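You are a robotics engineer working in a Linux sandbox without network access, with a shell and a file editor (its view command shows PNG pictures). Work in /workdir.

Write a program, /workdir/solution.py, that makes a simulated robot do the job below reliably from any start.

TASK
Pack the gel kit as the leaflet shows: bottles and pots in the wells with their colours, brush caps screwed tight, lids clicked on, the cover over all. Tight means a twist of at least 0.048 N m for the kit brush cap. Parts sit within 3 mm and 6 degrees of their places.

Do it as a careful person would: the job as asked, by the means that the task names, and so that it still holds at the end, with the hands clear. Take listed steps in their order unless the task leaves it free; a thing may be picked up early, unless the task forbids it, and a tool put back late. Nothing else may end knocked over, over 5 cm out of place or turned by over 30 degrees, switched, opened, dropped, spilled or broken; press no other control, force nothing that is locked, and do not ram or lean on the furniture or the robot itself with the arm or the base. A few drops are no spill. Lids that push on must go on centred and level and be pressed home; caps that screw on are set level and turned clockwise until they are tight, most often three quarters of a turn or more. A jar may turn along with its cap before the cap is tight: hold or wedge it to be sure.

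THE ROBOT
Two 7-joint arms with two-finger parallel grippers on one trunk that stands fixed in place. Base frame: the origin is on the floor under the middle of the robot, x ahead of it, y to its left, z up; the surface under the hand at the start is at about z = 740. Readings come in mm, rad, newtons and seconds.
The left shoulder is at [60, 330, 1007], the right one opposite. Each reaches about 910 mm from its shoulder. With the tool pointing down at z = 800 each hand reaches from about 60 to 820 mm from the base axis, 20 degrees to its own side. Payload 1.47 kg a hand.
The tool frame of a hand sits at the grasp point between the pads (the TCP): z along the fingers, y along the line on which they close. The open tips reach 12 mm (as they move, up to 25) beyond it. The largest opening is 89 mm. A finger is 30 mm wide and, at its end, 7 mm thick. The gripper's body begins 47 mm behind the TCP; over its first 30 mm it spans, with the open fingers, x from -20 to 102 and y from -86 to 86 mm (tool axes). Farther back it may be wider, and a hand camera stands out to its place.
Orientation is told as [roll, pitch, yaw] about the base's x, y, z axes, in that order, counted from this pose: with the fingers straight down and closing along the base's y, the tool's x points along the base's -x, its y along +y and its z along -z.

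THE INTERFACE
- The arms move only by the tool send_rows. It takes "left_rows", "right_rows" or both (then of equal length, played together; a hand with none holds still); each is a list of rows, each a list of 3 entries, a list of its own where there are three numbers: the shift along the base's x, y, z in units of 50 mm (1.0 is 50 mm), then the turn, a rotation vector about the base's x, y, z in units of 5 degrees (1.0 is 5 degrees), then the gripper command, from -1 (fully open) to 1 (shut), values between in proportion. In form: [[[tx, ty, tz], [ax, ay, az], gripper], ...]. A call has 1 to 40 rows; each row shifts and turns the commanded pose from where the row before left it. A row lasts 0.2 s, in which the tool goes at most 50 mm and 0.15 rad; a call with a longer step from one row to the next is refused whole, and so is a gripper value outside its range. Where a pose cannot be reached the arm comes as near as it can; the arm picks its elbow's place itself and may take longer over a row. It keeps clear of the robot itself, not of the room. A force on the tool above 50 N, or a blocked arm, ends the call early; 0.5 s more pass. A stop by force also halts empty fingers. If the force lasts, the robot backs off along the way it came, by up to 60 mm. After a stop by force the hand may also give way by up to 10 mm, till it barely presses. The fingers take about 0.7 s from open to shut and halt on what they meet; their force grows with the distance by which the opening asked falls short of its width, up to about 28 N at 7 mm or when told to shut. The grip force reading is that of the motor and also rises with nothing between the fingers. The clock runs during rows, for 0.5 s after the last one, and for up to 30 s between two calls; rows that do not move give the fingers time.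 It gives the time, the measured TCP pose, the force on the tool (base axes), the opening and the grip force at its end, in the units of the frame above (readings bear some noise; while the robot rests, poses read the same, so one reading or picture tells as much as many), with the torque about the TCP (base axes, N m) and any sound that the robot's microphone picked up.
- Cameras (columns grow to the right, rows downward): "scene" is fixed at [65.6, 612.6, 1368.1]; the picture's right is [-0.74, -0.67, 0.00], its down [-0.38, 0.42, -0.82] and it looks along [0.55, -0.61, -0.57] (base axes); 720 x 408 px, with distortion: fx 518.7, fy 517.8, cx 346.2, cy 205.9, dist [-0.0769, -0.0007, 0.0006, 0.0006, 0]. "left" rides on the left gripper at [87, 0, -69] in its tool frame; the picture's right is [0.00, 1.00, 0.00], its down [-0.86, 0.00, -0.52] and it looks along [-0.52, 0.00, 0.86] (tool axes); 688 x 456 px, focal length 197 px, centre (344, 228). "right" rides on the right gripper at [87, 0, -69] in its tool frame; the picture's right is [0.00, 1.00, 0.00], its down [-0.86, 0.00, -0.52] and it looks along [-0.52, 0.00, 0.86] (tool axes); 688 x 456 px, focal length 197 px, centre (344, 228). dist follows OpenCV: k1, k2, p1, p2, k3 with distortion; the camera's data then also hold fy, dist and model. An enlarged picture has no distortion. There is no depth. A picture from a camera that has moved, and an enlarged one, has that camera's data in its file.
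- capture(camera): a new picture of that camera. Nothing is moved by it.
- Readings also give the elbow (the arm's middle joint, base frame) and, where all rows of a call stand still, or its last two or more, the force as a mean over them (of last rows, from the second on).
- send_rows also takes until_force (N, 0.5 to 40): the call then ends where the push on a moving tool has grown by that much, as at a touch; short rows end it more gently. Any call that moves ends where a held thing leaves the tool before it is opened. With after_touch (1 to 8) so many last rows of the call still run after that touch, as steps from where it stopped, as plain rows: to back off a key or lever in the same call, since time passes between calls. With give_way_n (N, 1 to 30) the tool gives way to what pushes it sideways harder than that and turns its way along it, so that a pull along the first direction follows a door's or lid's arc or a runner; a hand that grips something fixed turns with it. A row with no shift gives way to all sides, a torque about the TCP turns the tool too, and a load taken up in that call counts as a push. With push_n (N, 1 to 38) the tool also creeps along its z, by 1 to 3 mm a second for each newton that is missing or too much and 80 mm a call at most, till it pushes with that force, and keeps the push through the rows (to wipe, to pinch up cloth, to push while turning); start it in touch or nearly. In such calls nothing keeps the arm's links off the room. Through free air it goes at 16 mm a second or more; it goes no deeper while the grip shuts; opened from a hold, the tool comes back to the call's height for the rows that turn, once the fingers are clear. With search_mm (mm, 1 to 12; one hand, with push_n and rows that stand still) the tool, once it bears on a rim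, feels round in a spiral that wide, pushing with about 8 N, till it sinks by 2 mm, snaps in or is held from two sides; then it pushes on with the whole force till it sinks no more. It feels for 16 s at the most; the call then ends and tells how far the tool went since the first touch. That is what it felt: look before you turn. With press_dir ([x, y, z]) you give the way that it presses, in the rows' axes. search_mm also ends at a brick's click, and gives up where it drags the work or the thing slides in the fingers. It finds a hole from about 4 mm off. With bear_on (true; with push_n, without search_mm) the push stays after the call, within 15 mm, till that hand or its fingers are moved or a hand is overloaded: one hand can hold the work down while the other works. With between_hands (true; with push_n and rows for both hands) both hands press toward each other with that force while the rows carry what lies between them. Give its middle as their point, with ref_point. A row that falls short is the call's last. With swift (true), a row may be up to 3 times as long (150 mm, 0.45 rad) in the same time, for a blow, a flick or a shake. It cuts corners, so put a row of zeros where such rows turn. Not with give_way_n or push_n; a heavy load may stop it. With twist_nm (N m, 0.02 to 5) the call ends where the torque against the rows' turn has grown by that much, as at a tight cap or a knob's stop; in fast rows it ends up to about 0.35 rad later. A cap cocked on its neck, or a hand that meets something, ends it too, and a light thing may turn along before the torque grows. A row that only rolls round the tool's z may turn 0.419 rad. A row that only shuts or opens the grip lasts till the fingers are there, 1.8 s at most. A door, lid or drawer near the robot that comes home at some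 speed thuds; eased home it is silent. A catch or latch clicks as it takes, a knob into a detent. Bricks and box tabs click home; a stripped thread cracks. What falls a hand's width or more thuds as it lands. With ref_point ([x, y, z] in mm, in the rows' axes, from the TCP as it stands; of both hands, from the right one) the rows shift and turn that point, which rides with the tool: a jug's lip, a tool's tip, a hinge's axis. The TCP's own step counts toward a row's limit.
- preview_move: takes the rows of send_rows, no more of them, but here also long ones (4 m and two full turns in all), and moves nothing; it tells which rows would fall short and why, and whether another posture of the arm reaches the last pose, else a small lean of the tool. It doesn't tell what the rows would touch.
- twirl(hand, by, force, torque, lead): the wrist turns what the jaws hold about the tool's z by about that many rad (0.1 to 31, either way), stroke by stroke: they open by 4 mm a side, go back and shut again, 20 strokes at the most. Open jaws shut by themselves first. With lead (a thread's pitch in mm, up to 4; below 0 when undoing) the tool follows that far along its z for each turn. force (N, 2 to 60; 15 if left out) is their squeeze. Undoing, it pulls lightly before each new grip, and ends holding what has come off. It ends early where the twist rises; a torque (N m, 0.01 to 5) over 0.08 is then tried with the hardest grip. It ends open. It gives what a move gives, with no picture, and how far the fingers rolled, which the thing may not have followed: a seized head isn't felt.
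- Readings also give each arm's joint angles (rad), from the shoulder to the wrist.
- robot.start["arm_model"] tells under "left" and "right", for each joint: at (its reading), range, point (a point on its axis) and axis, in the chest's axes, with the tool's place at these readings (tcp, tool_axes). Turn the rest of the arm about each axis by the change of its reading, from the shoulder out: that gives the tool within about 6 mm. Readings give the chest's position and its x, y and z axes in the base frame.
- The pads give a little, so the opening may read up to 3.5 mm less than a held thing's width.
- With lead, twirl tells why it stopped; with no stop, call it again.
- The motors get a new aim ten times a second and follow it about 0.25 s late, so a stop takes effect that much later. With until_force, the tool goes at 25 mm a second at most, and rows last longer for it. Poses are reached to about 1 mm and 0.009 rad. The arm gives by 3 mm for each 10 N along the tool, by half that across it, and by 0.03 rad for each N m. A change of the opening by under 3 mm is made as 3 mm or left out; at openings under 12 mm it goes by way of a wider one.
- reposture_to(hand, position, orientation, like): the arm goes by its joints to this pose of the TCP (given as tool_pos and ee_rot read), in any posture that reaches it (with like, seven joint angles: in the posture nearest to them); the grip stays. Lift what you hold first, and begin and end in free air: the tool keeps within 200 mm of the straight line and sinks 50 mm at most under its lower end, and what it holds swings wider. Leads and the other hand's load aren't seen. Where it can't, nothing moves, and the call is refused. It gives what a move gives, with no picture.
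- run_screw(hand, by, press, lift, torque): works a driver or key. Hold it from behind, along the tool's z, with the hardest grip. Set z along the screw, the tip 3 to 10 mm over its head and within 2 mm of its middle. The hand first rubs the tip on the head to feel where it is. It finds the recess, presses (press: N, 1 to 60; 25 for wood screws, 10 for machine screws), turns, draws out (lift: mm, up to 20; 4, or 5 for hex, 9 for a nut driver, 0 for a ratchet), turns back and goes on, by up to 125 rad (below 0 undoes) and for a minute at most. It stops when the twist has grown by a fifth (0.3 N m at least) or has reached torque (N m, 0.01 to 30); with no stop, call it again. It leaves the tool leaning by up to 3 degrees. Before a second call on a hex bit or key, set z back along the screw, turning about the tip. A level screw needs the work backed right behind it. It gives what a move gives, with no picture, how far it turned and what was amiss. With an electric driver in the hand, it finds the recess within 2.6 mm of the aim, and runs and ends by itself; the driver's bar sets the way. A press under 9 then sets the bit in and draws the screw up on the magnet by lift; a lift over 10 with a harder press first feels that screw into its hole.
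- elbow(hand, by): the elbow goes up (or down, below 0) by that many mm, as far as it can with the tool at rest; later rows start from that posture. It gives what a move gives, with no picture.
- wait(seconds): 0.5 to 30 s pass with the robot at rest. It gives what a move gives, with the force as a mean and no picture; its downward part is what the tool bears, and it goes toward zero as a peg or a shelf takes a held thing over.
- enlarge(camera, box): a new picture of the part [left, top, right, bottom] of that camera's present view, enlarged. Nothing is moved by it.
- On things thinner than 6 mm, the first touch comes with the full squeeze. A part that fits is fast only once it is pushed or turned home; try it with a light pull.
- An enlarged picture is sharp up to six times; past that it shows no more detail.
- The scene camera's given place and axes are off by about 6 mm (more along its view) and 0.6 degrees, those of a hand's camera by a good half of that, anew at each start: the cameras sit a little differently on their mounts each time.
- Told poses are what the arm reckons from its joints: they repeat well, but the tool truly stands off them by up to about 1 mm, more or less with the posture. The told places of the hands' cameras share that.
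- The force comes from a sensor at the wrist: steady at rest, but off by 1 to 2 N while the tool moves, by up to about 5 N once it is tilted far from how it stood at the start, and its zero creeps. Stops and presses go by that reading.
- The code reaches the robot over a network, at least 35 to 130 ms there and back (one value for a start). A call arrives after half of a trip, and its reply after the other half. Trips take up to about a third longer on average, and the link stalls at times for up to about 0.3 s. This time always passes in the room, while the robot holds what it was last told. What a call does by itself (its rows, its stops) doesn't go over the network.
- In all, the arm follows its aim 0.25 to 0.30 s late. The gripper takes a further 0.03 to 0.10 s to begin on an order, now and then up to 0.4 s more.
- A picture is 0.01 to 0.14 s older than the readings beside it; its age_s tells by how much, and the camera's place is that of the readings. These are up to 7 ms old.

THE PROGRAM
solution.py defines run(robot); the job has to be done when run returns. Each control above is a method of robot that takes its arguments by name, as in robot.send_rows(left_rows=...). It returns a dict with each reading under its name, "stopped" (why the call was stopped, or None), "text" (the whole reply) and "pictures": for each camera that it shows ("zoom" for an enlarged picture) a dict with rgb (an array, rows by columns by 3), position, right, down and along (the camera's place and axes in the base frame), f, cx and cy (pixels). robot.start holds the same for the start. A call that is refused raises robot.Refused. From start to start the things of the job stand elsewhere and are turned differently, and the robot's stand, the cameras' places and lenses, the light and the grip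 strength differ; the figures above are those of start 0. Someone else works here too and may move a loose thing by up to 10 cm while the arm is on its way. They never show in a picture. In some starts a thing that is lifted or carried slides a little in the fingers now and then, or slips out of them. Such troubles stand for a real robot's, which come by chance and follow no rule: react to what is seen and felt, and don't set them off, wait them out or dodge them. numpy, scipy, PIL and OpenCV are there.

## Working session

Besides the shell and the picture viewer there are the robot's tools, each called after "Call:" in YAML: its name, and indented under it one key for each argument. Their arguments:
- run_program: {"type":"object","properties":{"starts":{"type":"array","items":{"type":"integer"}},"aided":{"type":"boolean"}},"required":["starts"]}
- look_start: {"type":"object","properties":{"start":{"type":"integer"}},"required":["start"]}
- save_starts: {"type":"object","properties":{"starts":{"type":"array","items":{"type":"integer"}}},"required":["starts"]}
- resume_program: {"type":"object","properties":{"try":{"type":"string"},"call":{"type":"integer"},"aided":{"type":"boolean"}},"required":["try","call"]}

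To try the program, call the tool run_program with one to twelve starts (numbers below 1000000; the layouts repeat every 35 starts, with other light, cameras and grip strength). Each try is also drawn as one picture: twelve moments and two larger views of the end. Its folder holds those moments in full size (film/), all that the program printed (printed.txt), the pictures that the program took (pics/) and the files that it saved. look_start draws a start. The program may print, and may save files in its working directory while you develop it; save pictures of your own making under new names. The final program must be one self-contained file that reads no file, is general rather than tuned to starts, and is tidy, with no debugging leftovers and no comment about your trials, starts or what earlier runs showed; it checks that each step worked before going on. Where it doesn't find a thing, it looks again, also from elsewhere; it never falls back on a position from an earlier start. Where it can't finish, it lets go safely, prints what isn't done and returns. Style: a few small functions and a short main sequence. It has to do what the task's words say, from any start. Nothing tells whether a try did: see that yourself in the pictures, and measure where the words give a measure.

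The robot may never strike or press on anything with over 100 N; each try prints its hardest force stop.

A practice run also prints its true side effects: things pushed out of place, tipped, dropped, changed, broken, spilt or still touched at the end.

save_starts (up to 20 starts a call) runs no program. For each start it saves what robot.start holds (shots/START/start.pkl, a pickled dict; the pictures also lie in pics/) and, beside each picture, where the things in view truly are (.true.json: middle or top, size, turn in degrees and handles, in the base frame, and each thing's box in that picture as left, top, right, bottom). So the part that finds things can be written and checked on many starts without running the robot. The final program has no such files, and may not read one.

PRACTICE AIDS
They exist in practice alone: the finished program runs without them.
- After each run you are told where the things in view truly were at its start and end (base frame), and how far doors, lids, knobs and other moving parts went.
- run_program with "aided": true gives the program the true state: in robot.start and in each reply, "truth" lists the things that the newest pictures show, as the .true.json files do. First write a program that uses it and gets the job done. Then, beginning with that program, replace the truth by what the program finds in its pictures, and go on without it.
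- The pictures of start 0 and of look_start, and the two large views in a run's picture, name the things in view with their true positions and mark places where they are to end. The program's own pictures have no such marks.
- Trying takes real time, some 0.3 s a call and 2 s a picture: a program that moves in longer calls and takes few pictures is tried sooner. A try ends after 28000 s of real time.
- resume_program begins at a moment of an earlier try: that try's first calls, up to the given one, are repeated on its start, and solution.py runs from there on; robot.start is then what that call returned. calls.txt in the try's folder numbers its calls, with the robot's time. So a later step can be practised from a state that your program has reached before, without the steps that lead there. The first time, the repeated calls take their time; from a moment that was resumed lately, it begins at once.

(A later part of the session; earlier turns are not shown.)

View /workdir/tmp/a.png

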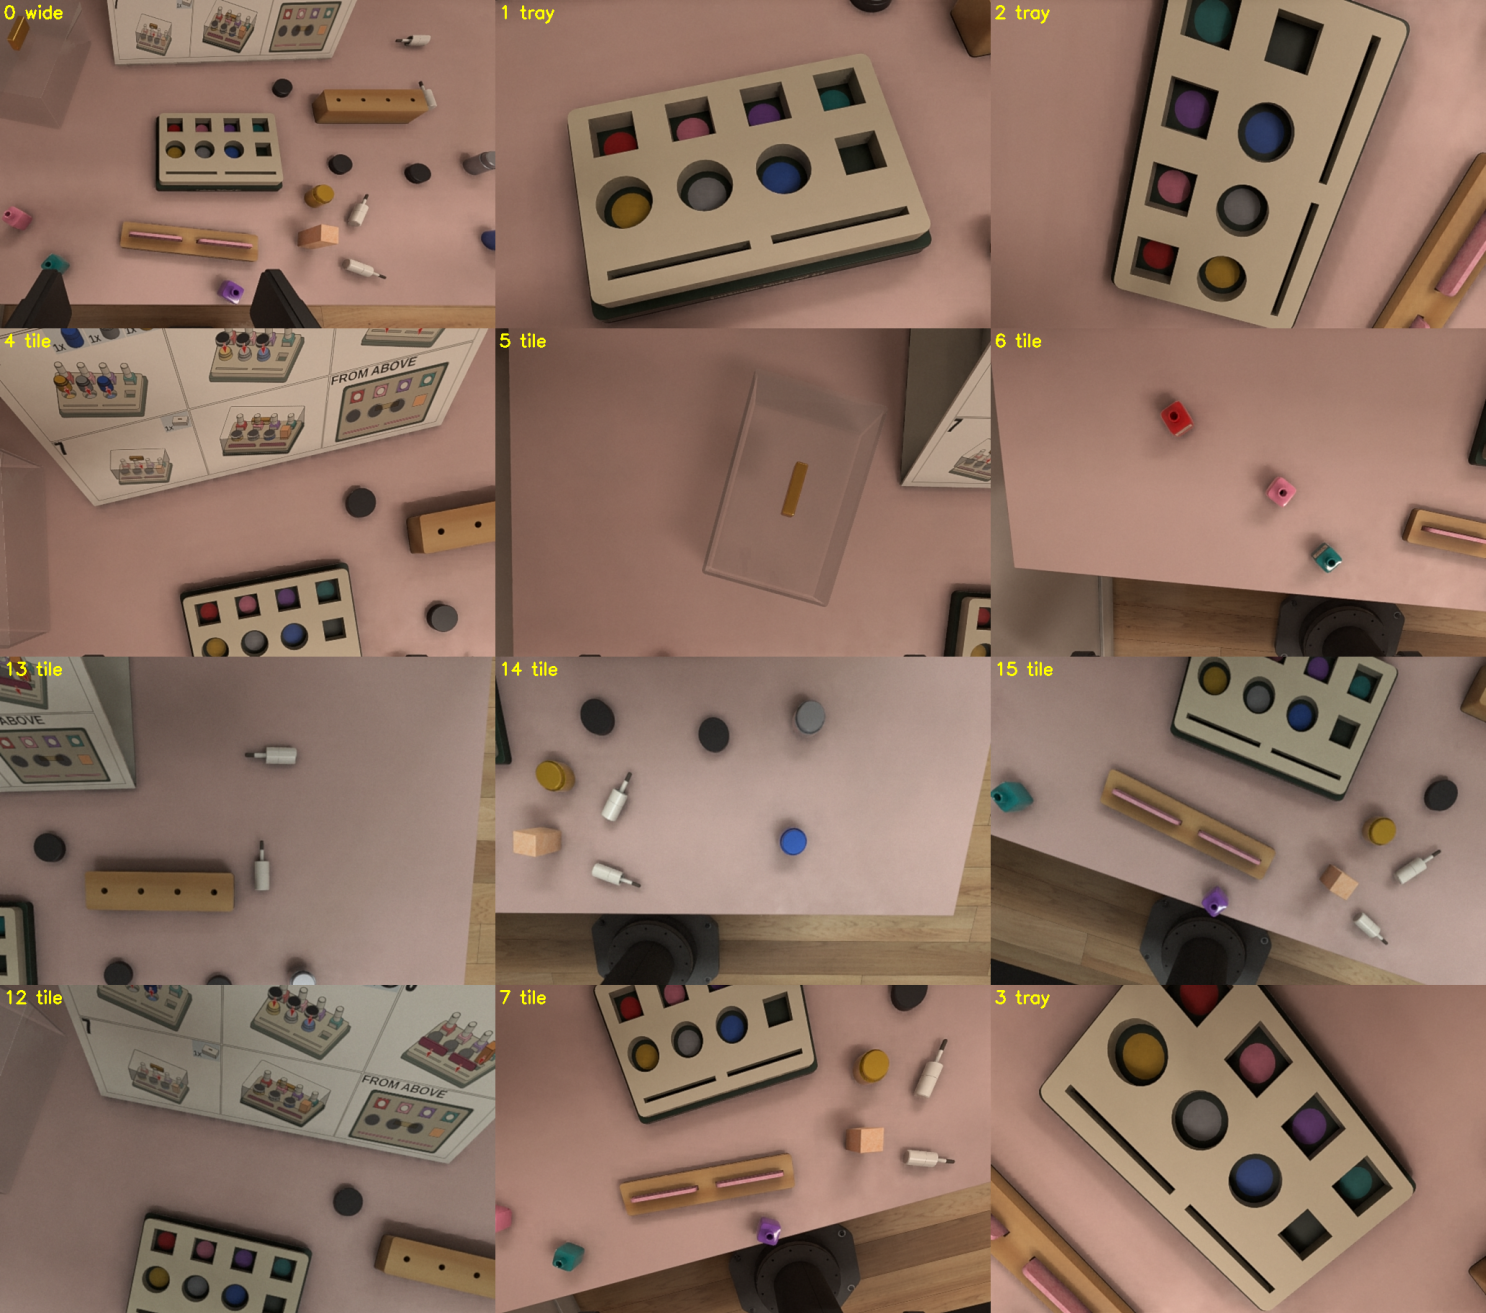

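Call:
run_program:
  starts: [3,6,23,9,28,4,7,13,20,33,12,16]
  aided: true

```text
start 3: the program ran to its end; ended at 62 s after 39 calls; force stops 0; side effects: none; picture: runs/010_start3/film.png
truly, at the start (base frame, mm): red kit bottle middle [456.0, 102.0, 760.0], turned 27.0 degrees; pink kit bottle middle [571.0, 313.0, 760.0], turned 42.0 degrees; purple kit bottle middle [845.0, 232.0, 760.0], turned -175.0 degrees; teal kit bottle middle [781.0, 52.0, 760.0], turned 164.0 degrees; gold glitter pot middle [640.0, -435.0, 755.0], turned -167.0 degrees; silver glitter pot middle [579.0, 2.0, 755.0], turned 88.0 degrees; blue glitter pot middle [671.0, -243.0, 755.0], turned 39.0 degrees; buffing block middle [684.0, -185.0, 768.0], turned 93.0 degrees; mini emery board middle [515.0, 82.0, 757.0], turned -90.0 degrees; mini emery board middle [515.0, -22.0, 757.0], turned -90.0 degrees; clear kit cover middle [756.0, 393.0, 786.0], turned 176.0 degrees; kit brush cap middle [525.0, -297.0, 749.0], turned 166.0 degrees; kit brush cap middle [601.0, -225.0, 749.0], turned 139.0 degrees; kit brush cap middle [825.0, -33.0, 749.0], turned -54.0 degrees; kit brush cap middle [838.0, -151.0, 749.0], turned -95.0 degrees; pot lid middle [830.0, -245.0, 745.0], turned -70.0 degrees
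truly, at the end (base frame, mm): red kit bottle middle [456.0, 102.0, 760.0], turned 27.0 degrees; pink kit bottle middle [571.0, 313.0, 760.0], turned 42.0 degrees; purple kit bottle middle [845.0, 232.0, 760.0], turned -175.0 degrees; teal kit bottle middle [781.0, 52.0, 760.0], turned 164.0 degrees; gold glitter pot middle [640.0, -435.0, 755.0], turned -167.0 degrees; silver glitter pot middle [579.0, 2.0, 755.0], turned 88.0 degrees; blue glitter pot middle [671.0, -243.0, 755.0], turned 39.0 degrees; buffing block middle [684.0, -185.0, 768.0], turned 93.0 degrees; mini emery board middle [515.0, 82.0, 757.0], turned -90.0 degrees; mini emery board middle [515.0, -22.0, 757.0], turned -90.0 degrees; clear kit cover middle [756.0, 393.0, 786.0], turned 176.0 degrees; kit brush cap middle [525.0, -297.0, 749.0], turned 166.0 degrees; kit brush cap middle [601.0, -225.0, 749.0], turned 139.0 degrees; kit brush cap middle [825.0, -33.0, 749.0], turned -54.0 degrees; kit brush cap middle [838.0, -151.0, 749.0], turned -95.0 degrees; pot lid middle [830.0, -245.0, 745.0], turned -70.0 degrees
(0.6, 677, 1)
left err 48.797844094659716 [675.  52. 920.   0.  10.  92.] 47.80862366003737 ['chest position: [-0.0, -0.3, 1006.9]', 'chest axes: [[1.0, -0.0001, 0.0], [0.0001, 1.0, 0.0001], [0.0, -0.0001, 1.0]]']
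left err 62.78214858879326 [634. -26. 920.   0.  10. 212.] 47.80862366003748 ['chest position: [-0.1, -0.2, 1006.9]', 'chest axes: [[1.0, 0.0, 0.0001], [0.0, 1.0, 0.0], [-0.0001, 0.0, 1.0]]']
left err 189.93476885709936 [ 736.   47. 1063.    0.   25.  157.] 37.24768759940662 ['chest position: [-0.0, -0.2, 1006.9]', 'chest axes: [[1.0, 0.0, 0.0], [0.0, 1.0, 0.0], [0.0, 0.0, 1.0]]']
left err 188.9274101737532 [ 727.  365. 1063.    0.   25.  183.] 95.99982725297878 ['chest position: [-0.0, -0.2, 1006.9]', 'chest axes: [[1.0, 0.0001, 0.0], [-0.0001, 1.0, 0.0], [0.0, 0.0, 1.0]]']
left err 12.013597311152019 [ 510.   26. 1082.    0.   12.  146.] 134.6854554503209 ['chest position: [-0.0, -0.2, 1006.9]', 'chest axes: [[1.0, 0.0, 0.0], [0.0, 1.0, 0.0], [0.0, 0.0, 1.0]]']
(0.54, 683, 1)
clock 62.1 wall 52.9129958152771 06:28:42

start 6: the program ran to its end; ended at 59 s after 39 calls; force stops 0; side effects: none; picture: runs/010_start6/film.png
truly, at the start (base frame, mm): red kit bottle middle [551.0, 429.0, 760.0], turned 68.0 degrees; pink kit bottle middle [471.0, 436.0, 760.0], turned 22.0 degrees; purple kit bottle middle [744.0, 8.0, 760.0], turned -29.0 degrees; teal kit bottle middle [519.0, 80.0, 760.0], turned -29.0 degrees; gold glitter pot middle [525.0, -59.0, 755.0], turned 31.0 degrees; silver glitter pot middle [490.0, -201.0, 755.0], turned 137.0 degrees; blue glitter pot middle [498.0, -404.0, 755.0], turned -79.0 degrees; buffing block middle [488.0, -114.0, 768.0], turned 38.0 degrees; mini emery board middle [465.0, 82.0, 757.0], turned -90.0 degrees; mini emery board middle [465.0, -22.0, 757.0], turned -90.0 degrees; clear kit cover middle [615.0, 256.0, 786.0], turned -72.0 degrees; kit brush cap middle [904.0, -225.0, 749.0], turned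 43.0 degrees; kit brush cap middle [664.0, -166.0, 749.0], turned 4.0 degrees; kit brush cap middle [548.0, -267.0, 749.0], turned 159.0 degrees; kit brush cap middle [780.0, -177.0, 749.0], turned 159.0 degrees; pot lid middle [468.0, -323.0, 745.0], turned -138.0 degrees
truly, at the end (base frame, mm): red kit bottle middle [551.0, 429.0, 760.0], turned 68.0 degrees; pink kit bottle middle [471.0, 436.0, 760.0], turned 22.0 degrees; purple kit bottle middle [744.0, 8.0, 760.0], turned -29.0 degrees; teal kit bottle middle [519.0, 80.0, 760.0], turned -29.0 degrees; gold glitter pot middle [525.0, -59.0, 755.0], turned 31.0 degrees; silver glitter pot middle [490.0, -201.0, 755.0], turned 137.0 degrees; blue glitter pot middle [498.0, -404.0, 755.0], turned -79.0 degrees; buffing block middle [488.0, -114.0, 768.0], turned 38.0 degrees; mini emery board middle [465.0, 82.0, 757.0], turned -90.0 degrees; mini emery board middle [465.0, -22.0, 757.0], turned -90.0 degrees; clear kit cover middle [615.0, 256.0, 786.0], turned -72.0 degrees; kit brush cap middle [904.0, -225.0, 749.0], turned 43.0 degrees; kit brush cap middle [664.0, -166.0, 749.0], turned 4.0 degrees; kit brush cap middle [548.0, -267.0, 749.0], turned 159.0 degrees; kit brush cap middle [780.0, -177.0, 749.0], turned 159.0 degrees; pot lid middle [468.0, -323.0, 745.0], turned -138.0 degrees
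(0.56, 629, -5)
left err 32.49049129614518 [629.  46. 920.   0.  10.  90.] 85.09394112529253 ['chest position: [0.1, 0.0, 1007.0]', 'chest axes: [[1.0, 0.0, 0.0], [0.0, 1.0, 0.0], [0.0, 0.0, 1.0]]']
left err 44.15588199235748 [585. -30. 920.   0.  10. 210.] 85.09394112529276 ['chest position: [0.1, 0.0, 1007.0]', 'chest axes: [[1.0, 0.0, 0.0], [0.0, 1.0, 0.0], [0.0, 0.0, 1.0]]']
left err 175.82839742035887 [ 689.   45. 1063.    0.   25.  156.] 75.05487144514166 ['chest position: [0.1, 0.0, 1007.0]', 'chest axes: [[1.0, 0.0, 0.0], [0.0, 1.0, 0.0], [0.0, 0.0, 1.0]]']
left err 32.09084973743667 [ 679.  359. 1063.    0.   25.  183.] 138.6755443975906 ['chest position: [0.1, 0.0, 1007.0]', 'chest axes: [[1.0, 0.0001, 0.0], [-0.0001, 1.0, 0.0], [0.0, 0.0, 1.0]]']
(0.55, 632, 4)
clock 59.2 wall 51.62444567680359 06:29:16

start 23: the program ran to its end; ended at 58 s after 39 calls; force stops 0; side effects: none; picture: runs/010_start23/film.png
truly, at the start (base frame, mm): red kit bottle middle [498.0, 263.0, 760.0], turned -49.0 degrees; pink kit bottle middle [588.0, 195.0, 760.0], turned -63.0 degrees; purple kit bottle middle [803.0, 83.0, 760.0], turned 66.0 degrees; teal kit bottle middle [640.0, 271.0, 760.0], turned -88.0 degrees; gold glitter pot middle [590.0, -312.0, 755.0], turned -79.0 degrees; silver glitter pot middle [486.0, -139.0, 755.0], turned 98.0 degrees; blue glitter pot middle [674.0, -210.0, 755.0], turned -82.0 degrees; buffing block middle [583.0, -87.0, 768.0], turned -117.0 degrees; mini emery board middle [507.0, 111.0, 757.0], turned -88.0 degrees; mini emery board middle [511.0, 8.0, 757.0], turned -88.0 degrees; clear kit cover middle [638.0, 449.0, 786.0], turned 99.0 degrees; kit brush cap middle [584.0, -9.0, 749.0], turned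 156.0 degrees; kit brush cap middle [828.0, 5.0, 749.0], turned -151.0 degrees; kit brush cap middle [839.0, -215.0, 749.0], turned 24.0 degrees; kit brush cap middle [636.0, -122.0, 749.0], turned -160.0 degrees; pot lid middle [738.0, 188.0, 745.0], turned -173.0 degrees
truly, at the end (base frame, mm): red kit bottle middle [498.0, 263.0, 760.0], turned -49.0 degrees; pink kit bottle middle [588.0, 195.0, 760.0], turned -63.0 degrees; purple kit bottle middle [803.0, 83.0, 760.0], turned 66.0 degrees; teal kit bottle middle [640.0, 271.0, 760.0], turned -88.0 degrees; gold glitter pot middle [590.0, -312.0, 755.0], turned -79.0 degrees; silver glitter pot middle [486.0, -139.0, 755.0], turned 98.0 degrees; blue glitter pot middle [674.0, -210.0, 755.0], turned -82.0 degrees; buffing block middle [583.0, -87.0, 768.0], turned -117.0 degrees; mini emery board middle [507.0, 111.0, 757.0], turned -88.0 degrees; mini emery board middle [511.0, 8.0, 757.0], turned -88.0 degrees; clear kit cover middle [638.0, 449.0, 786.0], turned 99.0 degrees; kit brush cap middle [584.0, -9.0, 749.0], turned 156.0 degrees; kit brush cap middle [828.0, 5.0, 749.0], turned -151.0 degrees; kit brush cap middle [839.0, -215.0, 749.0], turned 24.0 degrees; kit brush cap middle [636.0, -122.0, 749.0], turned -160.0 degrees; pot lid middle [738.0, 188.0, 745.0], turned -173.0 degrees
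(0.56, 671, 55)
left err 38.37460489180121 [666. 105. 920.   0.  10.  96.] 75.78710173927311 ['chest position: [0.1, -0.1, 1006.8]', 'chest axes: [[1.0, -0.0001, 0.0], [0.0001, 1.0, 0.0], [0.0, 0.0, 1.0]]']
left err 47.989788462734516 [630.  25. 920.  -0.  10. 216.] 75.787101739273 ['chest position: [0.1, -0.1, 1006.8]', 'chest axes: [[1.0, 0.0, 0.0], [0.0, 1.0, 0.0], [0.0, 0.0, 1.0]]']
left err 179.57524665419342 [ 727.   95. 1063.    0.   25.  161.] 60.0210082764894 ['chest position: [0.1, -0.1, 1006.8]', 'chest axes: [[1.0, 0.0, 0.0], [0.0, 1.0, 0.0], [0.0, 0.0, 1.0]]']
left err 170.01521116683315 [ 721.  410. 1063.    0.   25.  187.] 97.17141855980958 ['chest position: [0.1, -0.1, 1006.8]', 'chest axes: [[1.0, 0.0, 0.0], [0.0, 1.0, 0.0], [0.0, 0.0, 1.0]]']
(0.49, 680, 46)
clock 57.8 wall 49.115323543548584 06:28:38

start 9: the program ran to its end; ended at 59 s after 39 calls; force stops 0; side effects: none; picture: runs/010_start9/film.png
truly, at the start (base frame, mm): red kit bottle middle [552.0, 364.0, 760.0], turned 82.0 degrees; pink kit bottle middle [534.0, 273.0, 760.0], turned 55.0 degrees; purple kit bottle middle [472.0, 252.0, 760.0], turned 63.0 degrees; teal kit bottle middle [566.0, 459.0, 760.0], turned -35.0 degrees; gold glitter pot middle [509.0, -279.0, 755.0], turned 111.0 degrees; silver glitter pot middle [607.0, -322.0, 755.0], turned -44.0 degrees; blue glitter pot middle [725.0, -405.0, 755.0], turned 81.0 degrees; buffing block middle [478.0, 101.0, 768.0], turned -143.0 degrees; mini emery board middle [543.0, 163.0, 757.0], turned -86.0 degrees; mini emery board middle [549.0, 60.0, 757.0], turned -86.0 degrees; clear kit cover middle [671.0, 281.0, 786.0], turned 90.0 degrees; kit brush cap middle [831.0, -51.0, 749.0],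 turned -23.0 degrees; kit brush cap middle [517.0, -177.0, 749.0], turned -102.0 degrees; kit brush cap middle [752.0, -93.0, 749.0], turned -102.0 degrees; kit brush cap middle [682.0, -206.0, 749.0], turned -126.0 degrees; pot lid middle [549.0, -104.0, 745.0], turned -130.0 degrees
truly, at the end (base frame, mm): red kit bottle middle [552.0, 364.0, 760.0], turned 82.0 degrees; pink kit bottle middle [534.0, 273.0, 760.0], turned 55.0 degrees; purple kit bottle middle [472.0, 252.0, 760.0], turned 63.0 degrees; teal kit bottle middle [566.0, 459.0, 760.0], turned -35.0 degrees; gold glitter pot middle [509.0, -279.0, 755.0], turned 111.0 degrees; silver glitter pot middle [607.0, -322.0, 755.0], turned -44.0 degrees; blue glitter pot middle [725.0, -405.0, 755.0], turned 81.0 degrees; buffing block middle [478.0, 101.0, 768.0], turned -143.0 degrees; mini emery board middle [543.0, 163.0, 757.0], turned -86.0 degrees; mini emery board middle [549.0, 60.0, 757.0], turned -86.0 degrees; clear kit cover middle [671.0, 281.0, 786.0], turned 90.0 degrees; kit brush cap middle [831.0, -51.0, 749.0], turned -23.0 degrees; kit brush cap middle [517.0, -177.0, 749.0], turned -102.0 degrees; kit brush cap middle [752.0, -93.0, 749.0], turned -102.0 degrees; kit brush cap middle [682.0, -206.0, 749.0], turned -126.0 degrees; pot lid middle [549.0, -104.0, 745.0], turned -130.0 degrees
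(0.57, 686, 52)
left err 43.08998241936294 [681. 102. 920.   0.  10.  96.] 61.508137381239635 ['chest position: [0.0, -0.1, 1007.0]', 'chest axes: [[1.0, -0.0001, 0.0], [0.0001, 1.0, 0.0001], [0.0, -0.0001, 1.0]]']
left err 56.88225607643465 [645.  22. 920.   0.  10. 216.] 61.508137381239635 ['chest position: [0.0, -0.0, 1007.0]', 'chest axes: [[1.0, 0.0, 0.0], [0.0, 1.0, 0.0], [0.0, 0.0, 1.0]]']
left err 184.16612548826726 [ 742.   92. 1063.    0.   25.  161.] 46.24324230541015 ['chest position: [0.0, -0.0, 1007.0]', 'chest axes: [[1.0, 0.0, 0.0], [0.0, 1.0, 0.0], [0.0, 0.0, 1.0]]']
left err 228.1411399086907 [ 736.  408. 1063.    0.   25.  187.] 84.13752860319926 ['chest position: [0.0, -0.0, 1007.0]', 'chest axes: [[1.0, 0.0, 0.0], [0.0, 1.0, 0.0], [0.0, 0.0, 1.0]]']
(0.52, 674, 55)
clock 58.9 wall 53.48241662979126 06:28:58

start 28: the program ran to its end; ended at 61 s after 39 calls; force stops 0; side effects: none; picture: runs/010_start28/film.png
truly, at the start (base frame, mm): red kit bottle middle [543.0, 240.0, 760.0], turned -117.0 degrees; pink kit bottle middle [523.0, 9.0, 760.0], turned 66.0 degrees; purple kit bottle middle [463.0, 223.0, 760.0], turned -136.0 degrees; teal kit bottle middle [704.0, 488.0, 760.0], turned 158.0 degrees; gold glitter pot middle [630.0, -274.0, 755.0], turned 172.0 degrees; silver glitter pot middle [431.0, -77.0, 755.0], turned -39.0 degrees; blue glitter pot middle [856.0, -192.0, 755.0], turned -121.0 degrees; buffing block middle [776.0, -76.0, 768.0], turned -104.0 degrees; mini emery board middle [465.0, 132.0, 757.0], turned -90.0 degrees; mini emery board middle [465.0, 28.0, 757.0], turned -90.0 degrees; clear kit cover middle [649.0, 324.0, 786.0], turned -90.0 degrees; kit brush cap middle [804.0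, 27.0, 749.0], turned 11.0 degrees; kit brush cap middle [541.0, -168.0, 749.0], turned -152.0 degrees; kit brush cap middle [434.0, -279.0, 749.0], turned 145.0 degrees; kit brush cap middle [721.0, -105.0, 749.0], turned -99.0 degrees; pot lid middle [409.0, -16.0, 745.0], turned -163.0 degrees
truly, at the end (base frame, mm): red kit bottle middle [543.0, 240.0, 760.0], turned -117.0 degrees; pink kit bottle middle [523.0, 9.0, 760.0], turned 66.0 degrees; purple kit bottle middle [463.0, 223.0, 760.0], turned -136.0 degrees; teal kit bottle middle [704.0, 488.0, 760.0], turned 158.0 degrees; gold glitter pot middle [630.0, -274.0, 755.0], turned 172.0 degrees; silver glitter pot middle [431.0, -77.0, 755.0], turned -39.0 degrees; blue glitter pot middle [856.0, -192.0, 755.0], turned -121.0 degrees; buffing block middle [776.0, -76.0, 768.0], turned -104.0 degrees; mini emery board middle [465.0, 132.0, 757.0], turned -90.0 degrees; mini emery board middle [465.0, 28.0, 757.0], turned -90.0 degrees; clear kit cover middle [649.0, 324.0, 786.0], turned -90.0 degrees; kit brush cap middle [804.0, 27.0, 749.0], turned 11.0 degrees; kit brush cap middle [541.0, -168.0, 749.0], turned -152.0 degrees; kit brush cap middle [434.0, -279.0, 749.0], turned 145.0 degrees; kit brush cap middle [721.0, -105.0, 749.0], turned -99.0 degrees; pot lid middle [409.0, -16.0, 745.0], turned -163.0 degrees
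(0.42, 638, 43)
left err 26.194460555028762 [635.  94. 920.   0.  10.  94.] 99.35733561378424 ['chest position: [-0.2, -0.2, 1006.8]', 'chest axes: [[1.0, 0.0, 0.0], [0.0, 1.0, 0.0], [0.0, 0.0, 1.0]]']
left err 35.71306259156743 [596.  15. 920.   0.  10. 214.] 99.35733561378424 ['chest position: [-0.2, -0.2, 1006.8]', 'chest axes: [[1.0, 0.0, 0.0], [0.0, 1.0, 0.0], [0.0, 0.0, 1.0]]']
left err 168.80011053503446 [ 695.   86. 1063.    0.   25.  159.] 84.25362969759658 ['chest position: [-0.2, -0.2, 1006.8]', 'chest axes: [[1.0, 0.0, 0.0], [0.0, 1.0, 0.0], [0.0, 0.0, 1.0]]']
left err 73.31854695108282 [ 688.  400. 1063.    0.   25.  186.] 127.47926399935784 ['chest position: [-0.2, -0.1, 1006.8]', 'chest axes: [[1.0, 0.0002, 0.0], [-0.0002, 1.0, -0.0001], [0.0, 0.0001, 1.0]]']
(0.51, 632, 52)
clock 61.4 wall 54.933587312698364 06:29:19

start 4: the program ran to its end; ended at 60 s after 39 calls; force stops 0; side effects: none; picture: runs/010_start4/film.png
truly, at the start (base frame, mm): red kit bottle middle [610.0, 161.0, 760.0], turned 70.0 degrees; pink kit bottle middle [526.0, 98.0, 760.0], turned -123.0 degrees; purple kit bottle middle [488.0, 268.0, 760.0], turned 103.0 degrees; teal kit bottle middle [517.0, 197.0, 760.0], turned 0.0 degrees; gold glitter pot middle [441.0, -322.0, 755.0], turned -58.0 degrees; silver glitter pot middle [795.0, -110.0, 755.0], turned 162.0 degrees; blue glitter pot middle [512.0, -260.0, 755.0], turned 39.0 degrees; buffing block middle [526.0, -7.0, 768.0], turned -78.0 degrees; mini emery board middle [430.0, 17.0, 757.0], turned -79.0 degrees; mini emery board middle [450.0, -85.0, 757.0], turned -79.0 degrees; clear kit cover middle [644.0, 359.0, 786.0], turned -109.0 degrees; kit brush cap middle [653.0,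 -256.0, 749.0], turned 12.0 degrees; kit brush cap middle [793.0, -16.0, 749.0], turned 124.0 degrees; kit brush cap middle [812.0, -242.0, 749.0], turned 31.0 degrees; kit brush cap middle [636.0, -470.0, 749.0], turned -19.0 degrees; pot lid middle [757.0, 80.0, 745.0], turned -50.0 degrees
truly, at the end (base frame, mm): red kit bottle middle [610.0, 161.0, 760.0], turned 70.0 degrees; pink kit bottle middle [526.0, 98.0, 760.0], turned -123.0 degrees; purple kit bottle middle [488.0, 268.0, 760.0], turned 103.0 degrees; teal kit bottle middle [517.0, 197.0, 760.0], turned 0.0 degrees; gold glitter pot middle [441.0, -322.0, 755.0], turned -58.0 degrees; silver glitter pot middle [795.0, -110.0, 755.0], turned 162.0 degrees; blue glitter pot middle [512.0, -260.0, 755.0], turned 39.0 degrees; buffing block middle [526.0, -7.0, 768.0], turned -78.0 degrees; mini emery board middle [430.0, 17.0, 757.0], turned -79.0 degrees; mini emery board middle [450.0, -85.0, 757.0], turned -79.0 degrees; clear kit cover middle [644.0, 359.0, 786.0], turned -109.0 degrees; kit brush cap middle [653.0, -256.0, 749.0], turned 12.0 degrees; kit brush cap middle [793.0, -16.0, 749.0], turned 124.0 degrees; kit brush cap middle [812.0, -242.0, 749.0], turned 31.0 degrees; kit brush cap middle [636.0, -470.0, 749.0], turned -19.0 degrees; pot lid middle [757.0, 80.0, 745.0], turned -50.0 degrees
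(0.56, 623, -5)
left err 30.942363697157806 [624.  46. 920.  -0.  10.  89.] 90.02073391262104 ['chest position: [0.0, 0.0, 1007.0]', 'chest axes: [[1.0, 0.0, 0.0], [0.0, 1.0, 0.0], [0.0, 0.0, 1.0]]']
left err 42.90436569173519 [579. -30. 920.   0.  10. 209.] 90.02073391262104 ['chest position: [0.0, 0.0, 1007.0]', 'chest axes: [[1.0, 0.0, 0.0], [0.0, 1.0, 0.0], [0.0, 0.0, 1.0]]']
left err 178.03505318814595 [ 683.   45. 1063.    0.   25.  155.] 79.97660432727241 ['chest position: [0.0, 0.0, 1007.0]', 'chest axes: [[1.0, 0.0, 0.0], [0.0, 1.0, 0.0], [0.0, 0.0, 1.0]]']
left err 14.956842143156218 [ 673.  359. 1063.    0.   25.  183.] 143.90763394946816 ['chest position: [0.0, 0.0, 1007.0]', 'chest axes: [[1.0, 0.0001, 0.0], [-0.0001, 1.0, 0.0], [0.0, 0.0, 1.0]]']
(0.52, 626, 1)
clock 59.9 wall 53.81503224372864 06:28:56

start 7: the program ran to its end; ended at 59 s after 39 calls; force stops 0; side effects: none; picture: runs/010_start7/film.png
truly, at the start (base frame, mm): red kit bottle middle [658.0, 376.0, 760.0], turned 66.0 degrees; pink kit bottle middle [571.0, 129.0, 760.0], turned -45.0 degrees; purple kit bottle middle [611.0, -221.0, 760.0], turned 70.0 degrees; teal kit bottle middle [421.0, 271.0, 760.0], turned -55.0 degrees; gold glitter pot middle [643.0, -461.0, 755.0], turned -113.0 degrees; silver glitter pot middle [614.0, -369.0, 755.0], turned -133.0 degrees; blue glitter pot middle [633.0, -281.0, 755.0], turned 116.0 degrees; buffing block middle [450.0, -334.0, 768.0], turned 143.0 degrees; mini emery board middle [448.0, -51.0, 757.0], turned -89.0 degrees; mini emery board middle [450.0, -155.0, 757.0], turned -89.0 degrees; clear kit cover middle [716.0, 209.0, 786.0], turned 80.0 degrees; kit brush cap middle [568.0, -480.0, 749.0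], turned -109.0 degrees; kit brush cap middle [746.0, -171.0, 749.0], turned -171.0 degrees; kit brush cap middle [459.0, -272.0, 749.0], turned -179.0 degrees; kit brush cap middle [706.0, -199.0, 749.0], turned -16.0 degrees; pot lid middle [895.0, -305.0, 745.0], turned -101.0 degrees
truly, at the end (base frame, mm): red kit bottle middle [658.0, 376.0, 760.0], turned 66.0 degrees; pink kit bottle middle [571.0, 129.0, 760.0], turned -45.0 degrees; purple kit bottle middle [611.0, -221.0, 760.0], turned 70.0 degrees; teal kit bottle middle [421.0, 271.0, 760.0], turned -55.0 degrees; gold glitter pot middle [643.0, -461.0, 755.0], turned -113.0 degrees; silver glitter pot middle [614.0, -369.0, 755.0], turned -133.0 degrees; blue glitter pot middle [633.0, -281.0, 755.0], turned 116.0 degrees; buffing block middle [450.0, -334.0, 768.0], turned 143.0 degrees; mini emery board middle [448.0, -51.0, 757.0], turned -89.0 degrees; mini emery board middle [450.0, -155.0, 757.0], turned -89.0 degrees; clear kit cover middle [716.0, 209.0, 786.0], turned 80.0 degrees; kit brush cap middle [568.0, -480.0, 749.0], turned -109.0 degrees; kit brush cap middle [746.0, -171.0, 749.0], turned -171.0 degrees; kit brush cap middle [459.0, -272.0, 749.0], turned -179.0 degrees; kit brush cap middle [706.0, -199.0, 749.0], turned -16.0 degrees; pot lid middle [895.0, -305.0, 745.0], turned -101.0 degrees
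(0.62, 626, -44)
left err 40.6420819000326 [629.   7. 920.   0.  10.  87.] 67.77998273819242 ['chest position: [-0.1, 0.2, 1006.8]', 'chest axes: [[1.0, 0.0, 0.0], [0.0, 1.0, 0.0], [0.0, 0.0, 1.0]]']
left err 52.93471385911439 [581. -67. 920.   0.  10. 207.] 67.77998273819242 ['chest position: [-0.1, 0.2, 1006.8]', 'chest axes: [[1.0, 0.0, 0.0], [0.0, 1.0, 0.0], [0.0, 0.0, 1.0]]']
left err 181.86930368638764 [ 689.   11. 1063.    0.   25.  153.] 62.22266654482121 ['chest position: [-0.1, 0.2, 1006.8]', 'chest axes: [[1.0, 0.0, 0.0], [0.0, 1.0, 0.0], [0.0, 0.0, 1.0]]']
left err 20.939432917937197 [ 675.  327. 1063.    0.   25.  180.] 142.01016297378067 ['chest position: [-0.1, 0.2, 1006.8]', 'chest axes: [[1.0, 0.0, 0.0], [0.0, 1.0, 0.0], [0.0, 0.0, 1.0]]']
(0.63, 623, -47)
clock 58.8 wall 48.73851132392883 06:28:38

start 13: the program ran to its end; ended at 62 s after 39 calls; force stops 0; side effects: none; picture: runs/010_start13/film.png
truly, at the start (base frame, mm): red kit bottle middle [603.0, 274.0, 760.0], turned 72.0 degrees; pink kit bottle middle [595.0, 220.0, 760.0], turned -137.0 degrees; purple kit bottle middle [625.0, -162.0, 760.0], turned 97.0 degrees; teal kit bottle middle [584.0, 418.0, 760.0], turned 124.0 degrees; gold glitter pot middle [566.0, -242.0, 755.0], turned -171.0 degrees; silver glitter pot middle [630.0, -373.0, 755.0], turned 61.0 degrees; blue glitter pot middle [790.0, 54.0, 755.0], turned -148.0 degrees; buffing block middle [440.0, -213.0, 768.0], turned -98.0 degrees; mini emery board middle [459.0, 123.0, 757.0], turned -82.0 degrees; mini emery board middle [473.0, 20.0, 757.0], turned -82.0 degrees; clear kit cover middle [734.0, 233.0, 786.0], turned 82.0 degrees; kit brush cap middle [839.0, -318.0, 749.0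], turned -40.0 degrees; kit brush cap middle [678.0, -166.0, 749.0], turned -103.0 degrees; kit brush cap middle [754.0, -55.0, 749.0], turned 87.0 degrees; kit brush cap middle [486.0, -89.0, 749.0], turned 144.0 degrees; pot lid middle [571.0, -433.0, 745.0], turned 177.0 degrees
truly, at the end (base frame, mm): red kit bottle middle [603.0, 274.0, 760.0], turned 72.0 degrees; pink kit bottle middle [595.0, 220.0, 760.0], turned -137.0 degrees; purple kit bottle middle [625.0, -162.0, 760.0], turned 97.0 degrees; teal kit bottle middle [584.0, 418.0, 760.0], turned 124.0 degrees; gold glitter pot middle [566.0, -242.0, 755.0], turned -171.0 degrees; silver glitter pot middle [630.0, -373.0, 755.0], turned 61.0 degrees; blue glitter pot middle [790.0, 54.0, 755.0], turned -148.0 degrees; buffing block middle [440.0, -213.0, 768.0], turned -98.0 degrees; mini emery board middle [459.0, 123.0, 757.0], turned -82.0 degrees; mini emery board middle [473.0, 20.0, 757.0], turned -82.0 degrees; clear kit cover middle [734.0, 233.0, 786.0], turned 82.0 degrees; kit brush cap middle [839.0, -318.0, 749.0], turned -40.0 degrees; kit brush cap middle [678.0, -166.0, 749.0], turned -103.0 degrees; kit brush cap middle [754.0, -55.0, 749.0], turned 87.0 degrees; kit brush cap middle [486.0, -89.0, 749.0], turned 144.0 degrees; pot lid middle [571.0, -433.0, 745.0], turned 177.0 degrees
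(0.63, 626, -2)
left err 30.755101036099003 [626.  49. 920.   0.  10.  90.] 89.01254974351855 ['chest position: [-0.2, 0.0, 1006.9]', 'chest axes: [[1.0, 0.0, 0.0001], [0.0, 1.0, 0.0], [-0.0001, 0.0, 1.0]]']
left err 42.55408277774062 [582. -27. 920.   0.  10. 210.] 89.01254974351843 ['chest position: [-0.1, 0.0, 1006.9]', 'chest axes: [[1.0, 0.0, 0.0], [0.0, 1.0, 0.0], [0.0, 0.0, 1.0]]']
left err 177.6099215448021 [ 686.   48. 1063.    0.   25.  156.] 78.63350893827544 ['chest position: [-0.1, 0.0, 1006.9]', 'chest axes: [[1.0, 0.0, 0.0], [0.0, 1.0, 0.0], [0.0, 0.0, 1.0]]']
left err 22.492495985835678 [ 676.  362. 1063.    0.   25.  183.] 141.16397706079897 ['chest position: [-0.1, 0.0, 1006.9]', 'chest axes: [[1.0, 0.0002, 0.0], [-0.0002, 1.0, 0.0001], [0.0, -0.0001, 1.0]]']
(0.54, 629, 1)
clock 62.2 wall 54.30764150619507 06:29:14

start 20: the program ran to its end; ended at 61 s after 39 calls; force stops 0; side effects: none; picture: runs/010_start20/film.png
truly, at the start (base frame, mm): red kit bottle middle [434.0, 321.0, 760.0], turned 52.0 degrees; pink kit bottle middle [574.0, 434.0, 760.0], turned -97.0 degrees; purple kit bottle middle [589.0, 490.0, 760.0], turned -49.0 degrees; teal kit bottle middle [516.0, 287.0, 760.0], turned 171.0 degrees; gold glitter pot middle [605.0, -67.0, 755.0], turned -90.0 degrees; silver glitter pot middle [788.0, -55.0, 755.0], turned 105.0 degrees; blue glitter pot middle [398.0, 154.0, 755.0], turned 65.0 degrees; buffing block middle [738.0, 63.0, 768.0], turned -92.0 degrees; mini emery board middle [511.0, 184.0, 757.0], turned -86.0 degrees; mini emery board middle [518.0, 80.0, 757.0], turned -86.0 degrees; clear kit cover middle [687.0, 333.0, 786.0], turned 100.0 degrees; kit brush cap middle [568.0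, -123.0, 749.0], turned -49.0 degrees; kit brush cap middle [646.0, -209.0, 749.0], turned -76.0 degrees; kit brush cap middle [526.0, -24.0, 749.0], turned -107.0 degrees; kit brush cap middle [636.0, -360.0, 749.0], turned -161.0 degrees; pot lid middle [436.0, 34.0, 745.0], turned 48.0 degrees
truly, at the end (base frame, mm): red kit bottle middle [434.0, 321.0, 760.0], turned 52.0 degrees; pink kit bottle middle [574.0, 434.0, 760.0], turned -97.0 degrees; purple kit bottle middle [589.0, 490.0, 760.0], turned -49.0 degrees; teal kit bottle middle [516.0, 287.0, 760.0], turned 171.0 degrees; gold glitter pot middle [605.0, -67.0, 755.0], turned -90.0 degrees; silver glitter pot middle [788.0, -55.0, 755.0], turned 105.0 degrees; blue glitter pot middle [398.0, 154.0, 755.0], turned 65.0 degrees; buffing block middle [738.0, 63.0, 768.0], turned -92.0 degrees; mini emery board middle [511.0, 184.0, 757.0], turned -86.0 degrees; mini emery board middle [518.0, 80.0, 757.0], turned -86.0 degrees; clear kit cover middle [687.0, 333.0, 786.0], turned 100.0 degrees; kit brush cap middle [568.0, -123.0, 749.0], turned -49.0 degrees; kit brush cap middle [646.0, -209.0, 749.0], turned -76.0 degrees; kit brush cap middle [526.0, -24.0, 749.0], turned -107.0 degrees; kit brush cap middle [636.0, -360.0, 749.0], turned -161.0 degrees; pot lid middle [436.0, 34.0, 745.0], turned 48.0 degrees
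(0.6, 629, 97)
left err 10.802423861943426 [622. 147. 920.   0.  10.  98.] 128.29135582515312 ['chest position: [0.1, 0.0, 1006.9]', 'chest axes: [[1.0, 0.0, 0.0], [0.0, 1.0, 0.0], [0.0, 0.0, 1.0]]']
left err 28.162358234783213 [589.  66. 920.   0.  10. 218.] 128.29135582515323 ['chest position: [0.1, 0.0, 1006.9]', 'chest axes: [[1.0, -0.0001, 0.0], [0.0001, 1.0, 0.0], [0.0, 0.0, 1.0]]']
left err 120.18245163318392 [ 684.  133. 1063.    0.   25.  163.] 107.77574122202395 ['chest position: [0.1, 0.0, 1006.9]', 'chest axes: [[1.0, 0.0, 0.0], [0.0, 1.0, 0.0], [0.0, 0.0, 1.0]]']
left err 68.08918176242831 [ 681.  445. 1063.    0.   25.  191.] 128.3584554410511 ['chest position: [0.1, 0.0, 1006.9]', 'chest axes: [[1.0, 0.0002, 0.0], [-0.0002, 1.0, 0.0], [0.0, 0.0, 1.0]]']
(0.52, 635, 97)
clock 61.3 wall 54.64090609550476 06:28:58

start 33: the program ran to its end; ended at 64 s after 39 calls; force stops 0; side effects: none; picture: runs/010_start33/film.png
truly, at the start (base frame, mm): red kit bottle middle [485.0, 454.0, 760.0], turned -147.0 degrees; pink kit bottle middle [507.0, 321.0, 760.0], turned -137.0 degrees; purple kit bottle middle [481.0, 386.0, 760.0], turned -82.0 degrees; teal kit bottle middle [451.0, 307.0, 760.0], turned 103.0 degrees; gold glitter pot middle [615.0, -75.0, 755.0], turned 107.0 degrees; silver glitter pot middle [679.0, -312.0, 755.0], turned -52.0 degrees; blue glitter pot middle [496.0, -41.0, 755.0], turned -158.0 degrees; buffing block middle [554.0, -59.0, 768.0], turned -158.0 degrees; mini emery board middle [467.0, 165.0, 757.0], turned -102.0 degrees; mini emery board middle [445.0, 64.0, 757.0], turned -102.0 degrees; clear kit cover middle [639.0, 391.0, 786.0], turned 96.0 degrees; kit brush cap middle [759.0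, 154.0, 749.0], turned 115.0 degrees; kit brush cap middle [561.0, -284.0, 749.0], turned -138.0 degrees; kit brush cap middle [759.0, 72.0, 749.0], turned -66.0 degrees; kit brush cap middle [650.0, -375.0, 749.0], turned -110.0 degrees; pot lid middle [786.0, -181.0, 745.0], turned 62.0 degrees
truly, at the end (base frame, mm): red kit bottle middle [485.0, 454.0, 760.0], turned -147.0 degrees; pink kit bottle middle [507.0, 321.0, 760.0], turned -137.0 degrees; purple kit bottle middle [481.0, 386.0, 760.0], turned -82.0 degrees; teal kit bottle middle [451.0, 307.0, 760.0], turned 103.0 degrees; gold glitter pot middle [615.0, -75.0, 755.0], turned 107.0 degrees; silver glitter pot middle [679.0, -312.0, 755.0], turned -52.0 degrees; blue glitter pot middle [496.0, -41.0, 755.0], turned -158.0 degrees; buffing block middle [554.0, -59.0, 768.0], turned -158.0 degrees; mini emery board middle [467.0, 165.0, 757.0], turned -102.0 degrees; mini emery board middle [445.0, 64.0, 757.0], turned -102.0 degrees; clear kit cover middle [639.0, 391.0, 786.0], turned 96.0 degrees; kit brush cap middle [759.0, 154.0, 749.0], turned 115.0 degrees; kit brush cap middle [561.0, -284.0, 749.0], turned -138.0 degrees; kit brush cap middle [759.0, 72.0, 749.0], turned -66.0 degrees; kit brush cap middle [650.0, -375.0, 749.0], turned -110.0 degrees; pot lid middle [786.0, -181.0, 745.0], turned 62.0 degrees
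(0.58, 629, 97)
(0.56, 629, 100)
clock 64.3 wall 53.68103623390198 06:28:42

start 12: the program ran to its end; ended at 59 s after 39 calls; force stops 0; side effects: none; picture: runs/010_start12/film.png
truly, at the start (base frame, mm): red kit bottle middle [618.0, 413.0, 760.0], turned -155.0 degrees; pink kit bottle middle [448.0, 90.0, 760.0], turned -125.0 degrees; purple kit bottle middle [486.0, -237.0, 760.0], turned -89.0 degrees; teal kit bottle middle [630.0, 110.0, 760.0], turned 172.0 degrees; gold glitter pot middle [831.0, -375.0, 755.0], turned -14.0 degrees; silver glitter pot middle [764.0, -341.0, 755.0], turned 98.0 degrees; blue glitter pot middle [475.0, -11.0, 755.0], turned -74.0 degrees; buffing block middle [452.0, -461.0, 768.0], turned -172.0 degrees; mini emery board middle [384.0, 0.0, 757.0], turned -80.0 degrees; mini emery board middle [401.0, -102.0, 757.0], turned -80.0 degrees; clear kit cover middle [698.0, 271.0, 786.0], turned -176.0 degrees; kit brush cap middle [553.0, -392.0, 749.0], turned 145.0 degrees; kit brush cap middle [538.0, -270.0, 749.0], turned 175.0 degrees; kit brush cap middle [764.0, -256.0, 749.0], turned 4.0 degrees; kit brush cap middle [762.0, -445.0, 749.0], turned -18.0 degrees; pot lid middle [593.0, -310.0, 745.0], turned -21.0 degrees
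truly, at the end (base frame, mm): red kit bottle middle [618.0, 413.0, 760.0], turned -155.0 degrees; pink kit bottle middle [448.0, 90.0, 760.0], turned -125.0 degrees; purple kit bottle middle [486.0, -237.0, 760.0], turned -89.0 degrees; teal kit bottle middle [630.0, 110.0, 760.0], turned 172.0 degrees; gold glitter pot middle [831.0, -375.0, 755.0], turned -14.0 degrees; silver glitter pot middle [764.0, -341.0, 755.0], turned 98.0 degrees; blue glitter pot middle [475.0, -11.0, 755.0], turned -74.0 degrees; buffing block middle [452.0, -461.0, 768.0], turned -172.0 degrees; mini emery board middle [384.0, 0.0, 757.0], turned -80.0 degrees; mini emery board middle [401.0, -102.0, 757.0], turned -80.0 degrees; clear kit cover middle [698.0, 271.0, 786.0], turned -176.0 degrees; kit brush cap middle [553.0, -392.0, 749.0], turned 145.0 degrees; kit brush cap middle [538.0, -270.0, 749.0], turned 175.0 degrees; kit brush cap middle [764.0, -256.0, 749.0], turned 4.0 degrees; kit brush cap middle [762.0, -445.0, 749.0], turned -18.0 degrees; pot lid middle [593.0, -310.0, 745.0], turned -21.0 degrees
(0.59, 581, -53)
left err 26.672523273436376 [587.  -3. 920.   0.  10.  84.] 98.12125562229778 ['chest position: [0.0, 0.1, 1006.8]', 'chest axes: [[1.0, 0.0, 0.0], [0.0, 1.0, 0.0], [0.0, 0.0, 1.0]]']
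left err 36.97680613752639 [535. -73. 920.   0.  10. 204.] 98.12125562229755 ['chest position: [0.0, 0.1, 1006.8]', 'chest axes: [[1.0, 0.0, 0.0], [0.0, 1.0, 0.0], [0.0, 0.0, 1.0]]']
left err 170.93065217188166 [ 646.    5. 1063.    0.   25.  151.] 94.2313292906739 ['chest position: [0.0, 0.1, 1006.8]', 'chest axes: [[1.0, 0.0, 0.0], [0.0, 1.0, 0.0], [0.0, 0.0, 1.0]]']
(0.61, 587, -53)
clock 59.2 wall 51.256712436676025 06:29:15

start 16: the program ran to its end; ended at 64 s after 39 calls; force stops 0; side effects: none; picture: runs/010_start16/film.png
truly, at the start (base frame, mm): red kit bottle middle [381.0, -44.0, 760.0], turned -45.0 degrees; pink kit bottle middle [480.0, 452.0, 760.0], turned -77.0 degrees; purple kit bottle middle [515.0, 140.0, 760.0], turned -66.0 degrees; teal kit bottle middle [400.0, 163.0, 760.0], turned 154.0 degrees; gold glitter pot middle [477.0, -275.0, 755.0], turned 99.0 degrees; silver glitter pot middle [846.0, -278.0, 755.0], turned 159.0 degrees; blue glitter pot middle [510.0, -385.0, 755.0], turned 113.0 degrees; buffing block middle [398.0, -298.0, 768.0], turned 165.0 degrees; mini emery board middle [449.0, 17.0, 757.0], turned -84.0 degrees; mini emery board middle [460.0, -87.0, 757.0], turned -84.0 degrees; clear kit cover middle [656.0, 241.0, 786.0], turned 81.0 degrees; kit brush cap middle [763.0, -2.0, 749.0], turned 3.0 degrees; kit brush cap middle [701.0, 4.0, 749.0], turned 156.0 degrees; kit brush cap middle [505.0, -332.0, 749.0], turned -55.0 degrees; kit brush cap middle [576.0, -286.0, 749.0], turned -160.0 degrees; pot lid middle [384.0, -146.0, 745.0], turned 76.0 degrees
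truly, at the end (base frame, mm): red kit bottle middle [381.0, -44.0, 760.0], turned -45.0 degrees; pink kit bottle middle [480.0, 452.0, 760.0], turned -77.0 degrees; purple kit bottle middle [515.0, 140.0, 760.0], turned -66.0 degrees; teal kit bottle middle [400.0, 163.0, 760.0], turned 154.0 degrees; gold glitter pot middle [477.0, -275.0, 755.0], turned 99.0 degrees; silver glitter pot middle [846.0, -278.0, 755.0], turned 159.0 degrees; blue glitter pot middle [510.0, -385.0, 755.0], turned 113.0 degrees; buffing block middle [398.0, -298.0, 768.0], turned 165.0 degrees; mini emery board middle [449.0, 17.0, 757.0], turned -84.0 degrees; mini emery board middle [460.0, -87.0, 757.0], turned -84.0 degrees; clear kit cover middle [656.0, 241.0, 786.0], turned 81.0 degrees; kit brush cap middle [763.0, -2.0, 749.0], turned 3.0 degrees; kit brush cap middle [701.0, 4.0, 749.0], turned 156.0 degrees; kit brush cap middle [505.0, -332.0, 749.0], turned -55.0 degrees; kit brush cap middle [576.0, -286.0, 749.0], turned -160.0 degrees; pot lid middle [384.0, -146.0, 745.0], turned 76.0 degrees
(0.63, 578, 4)
(0.5, 578, 4)
clock 63.5 wall 54.45634579658508 06:28:59
```

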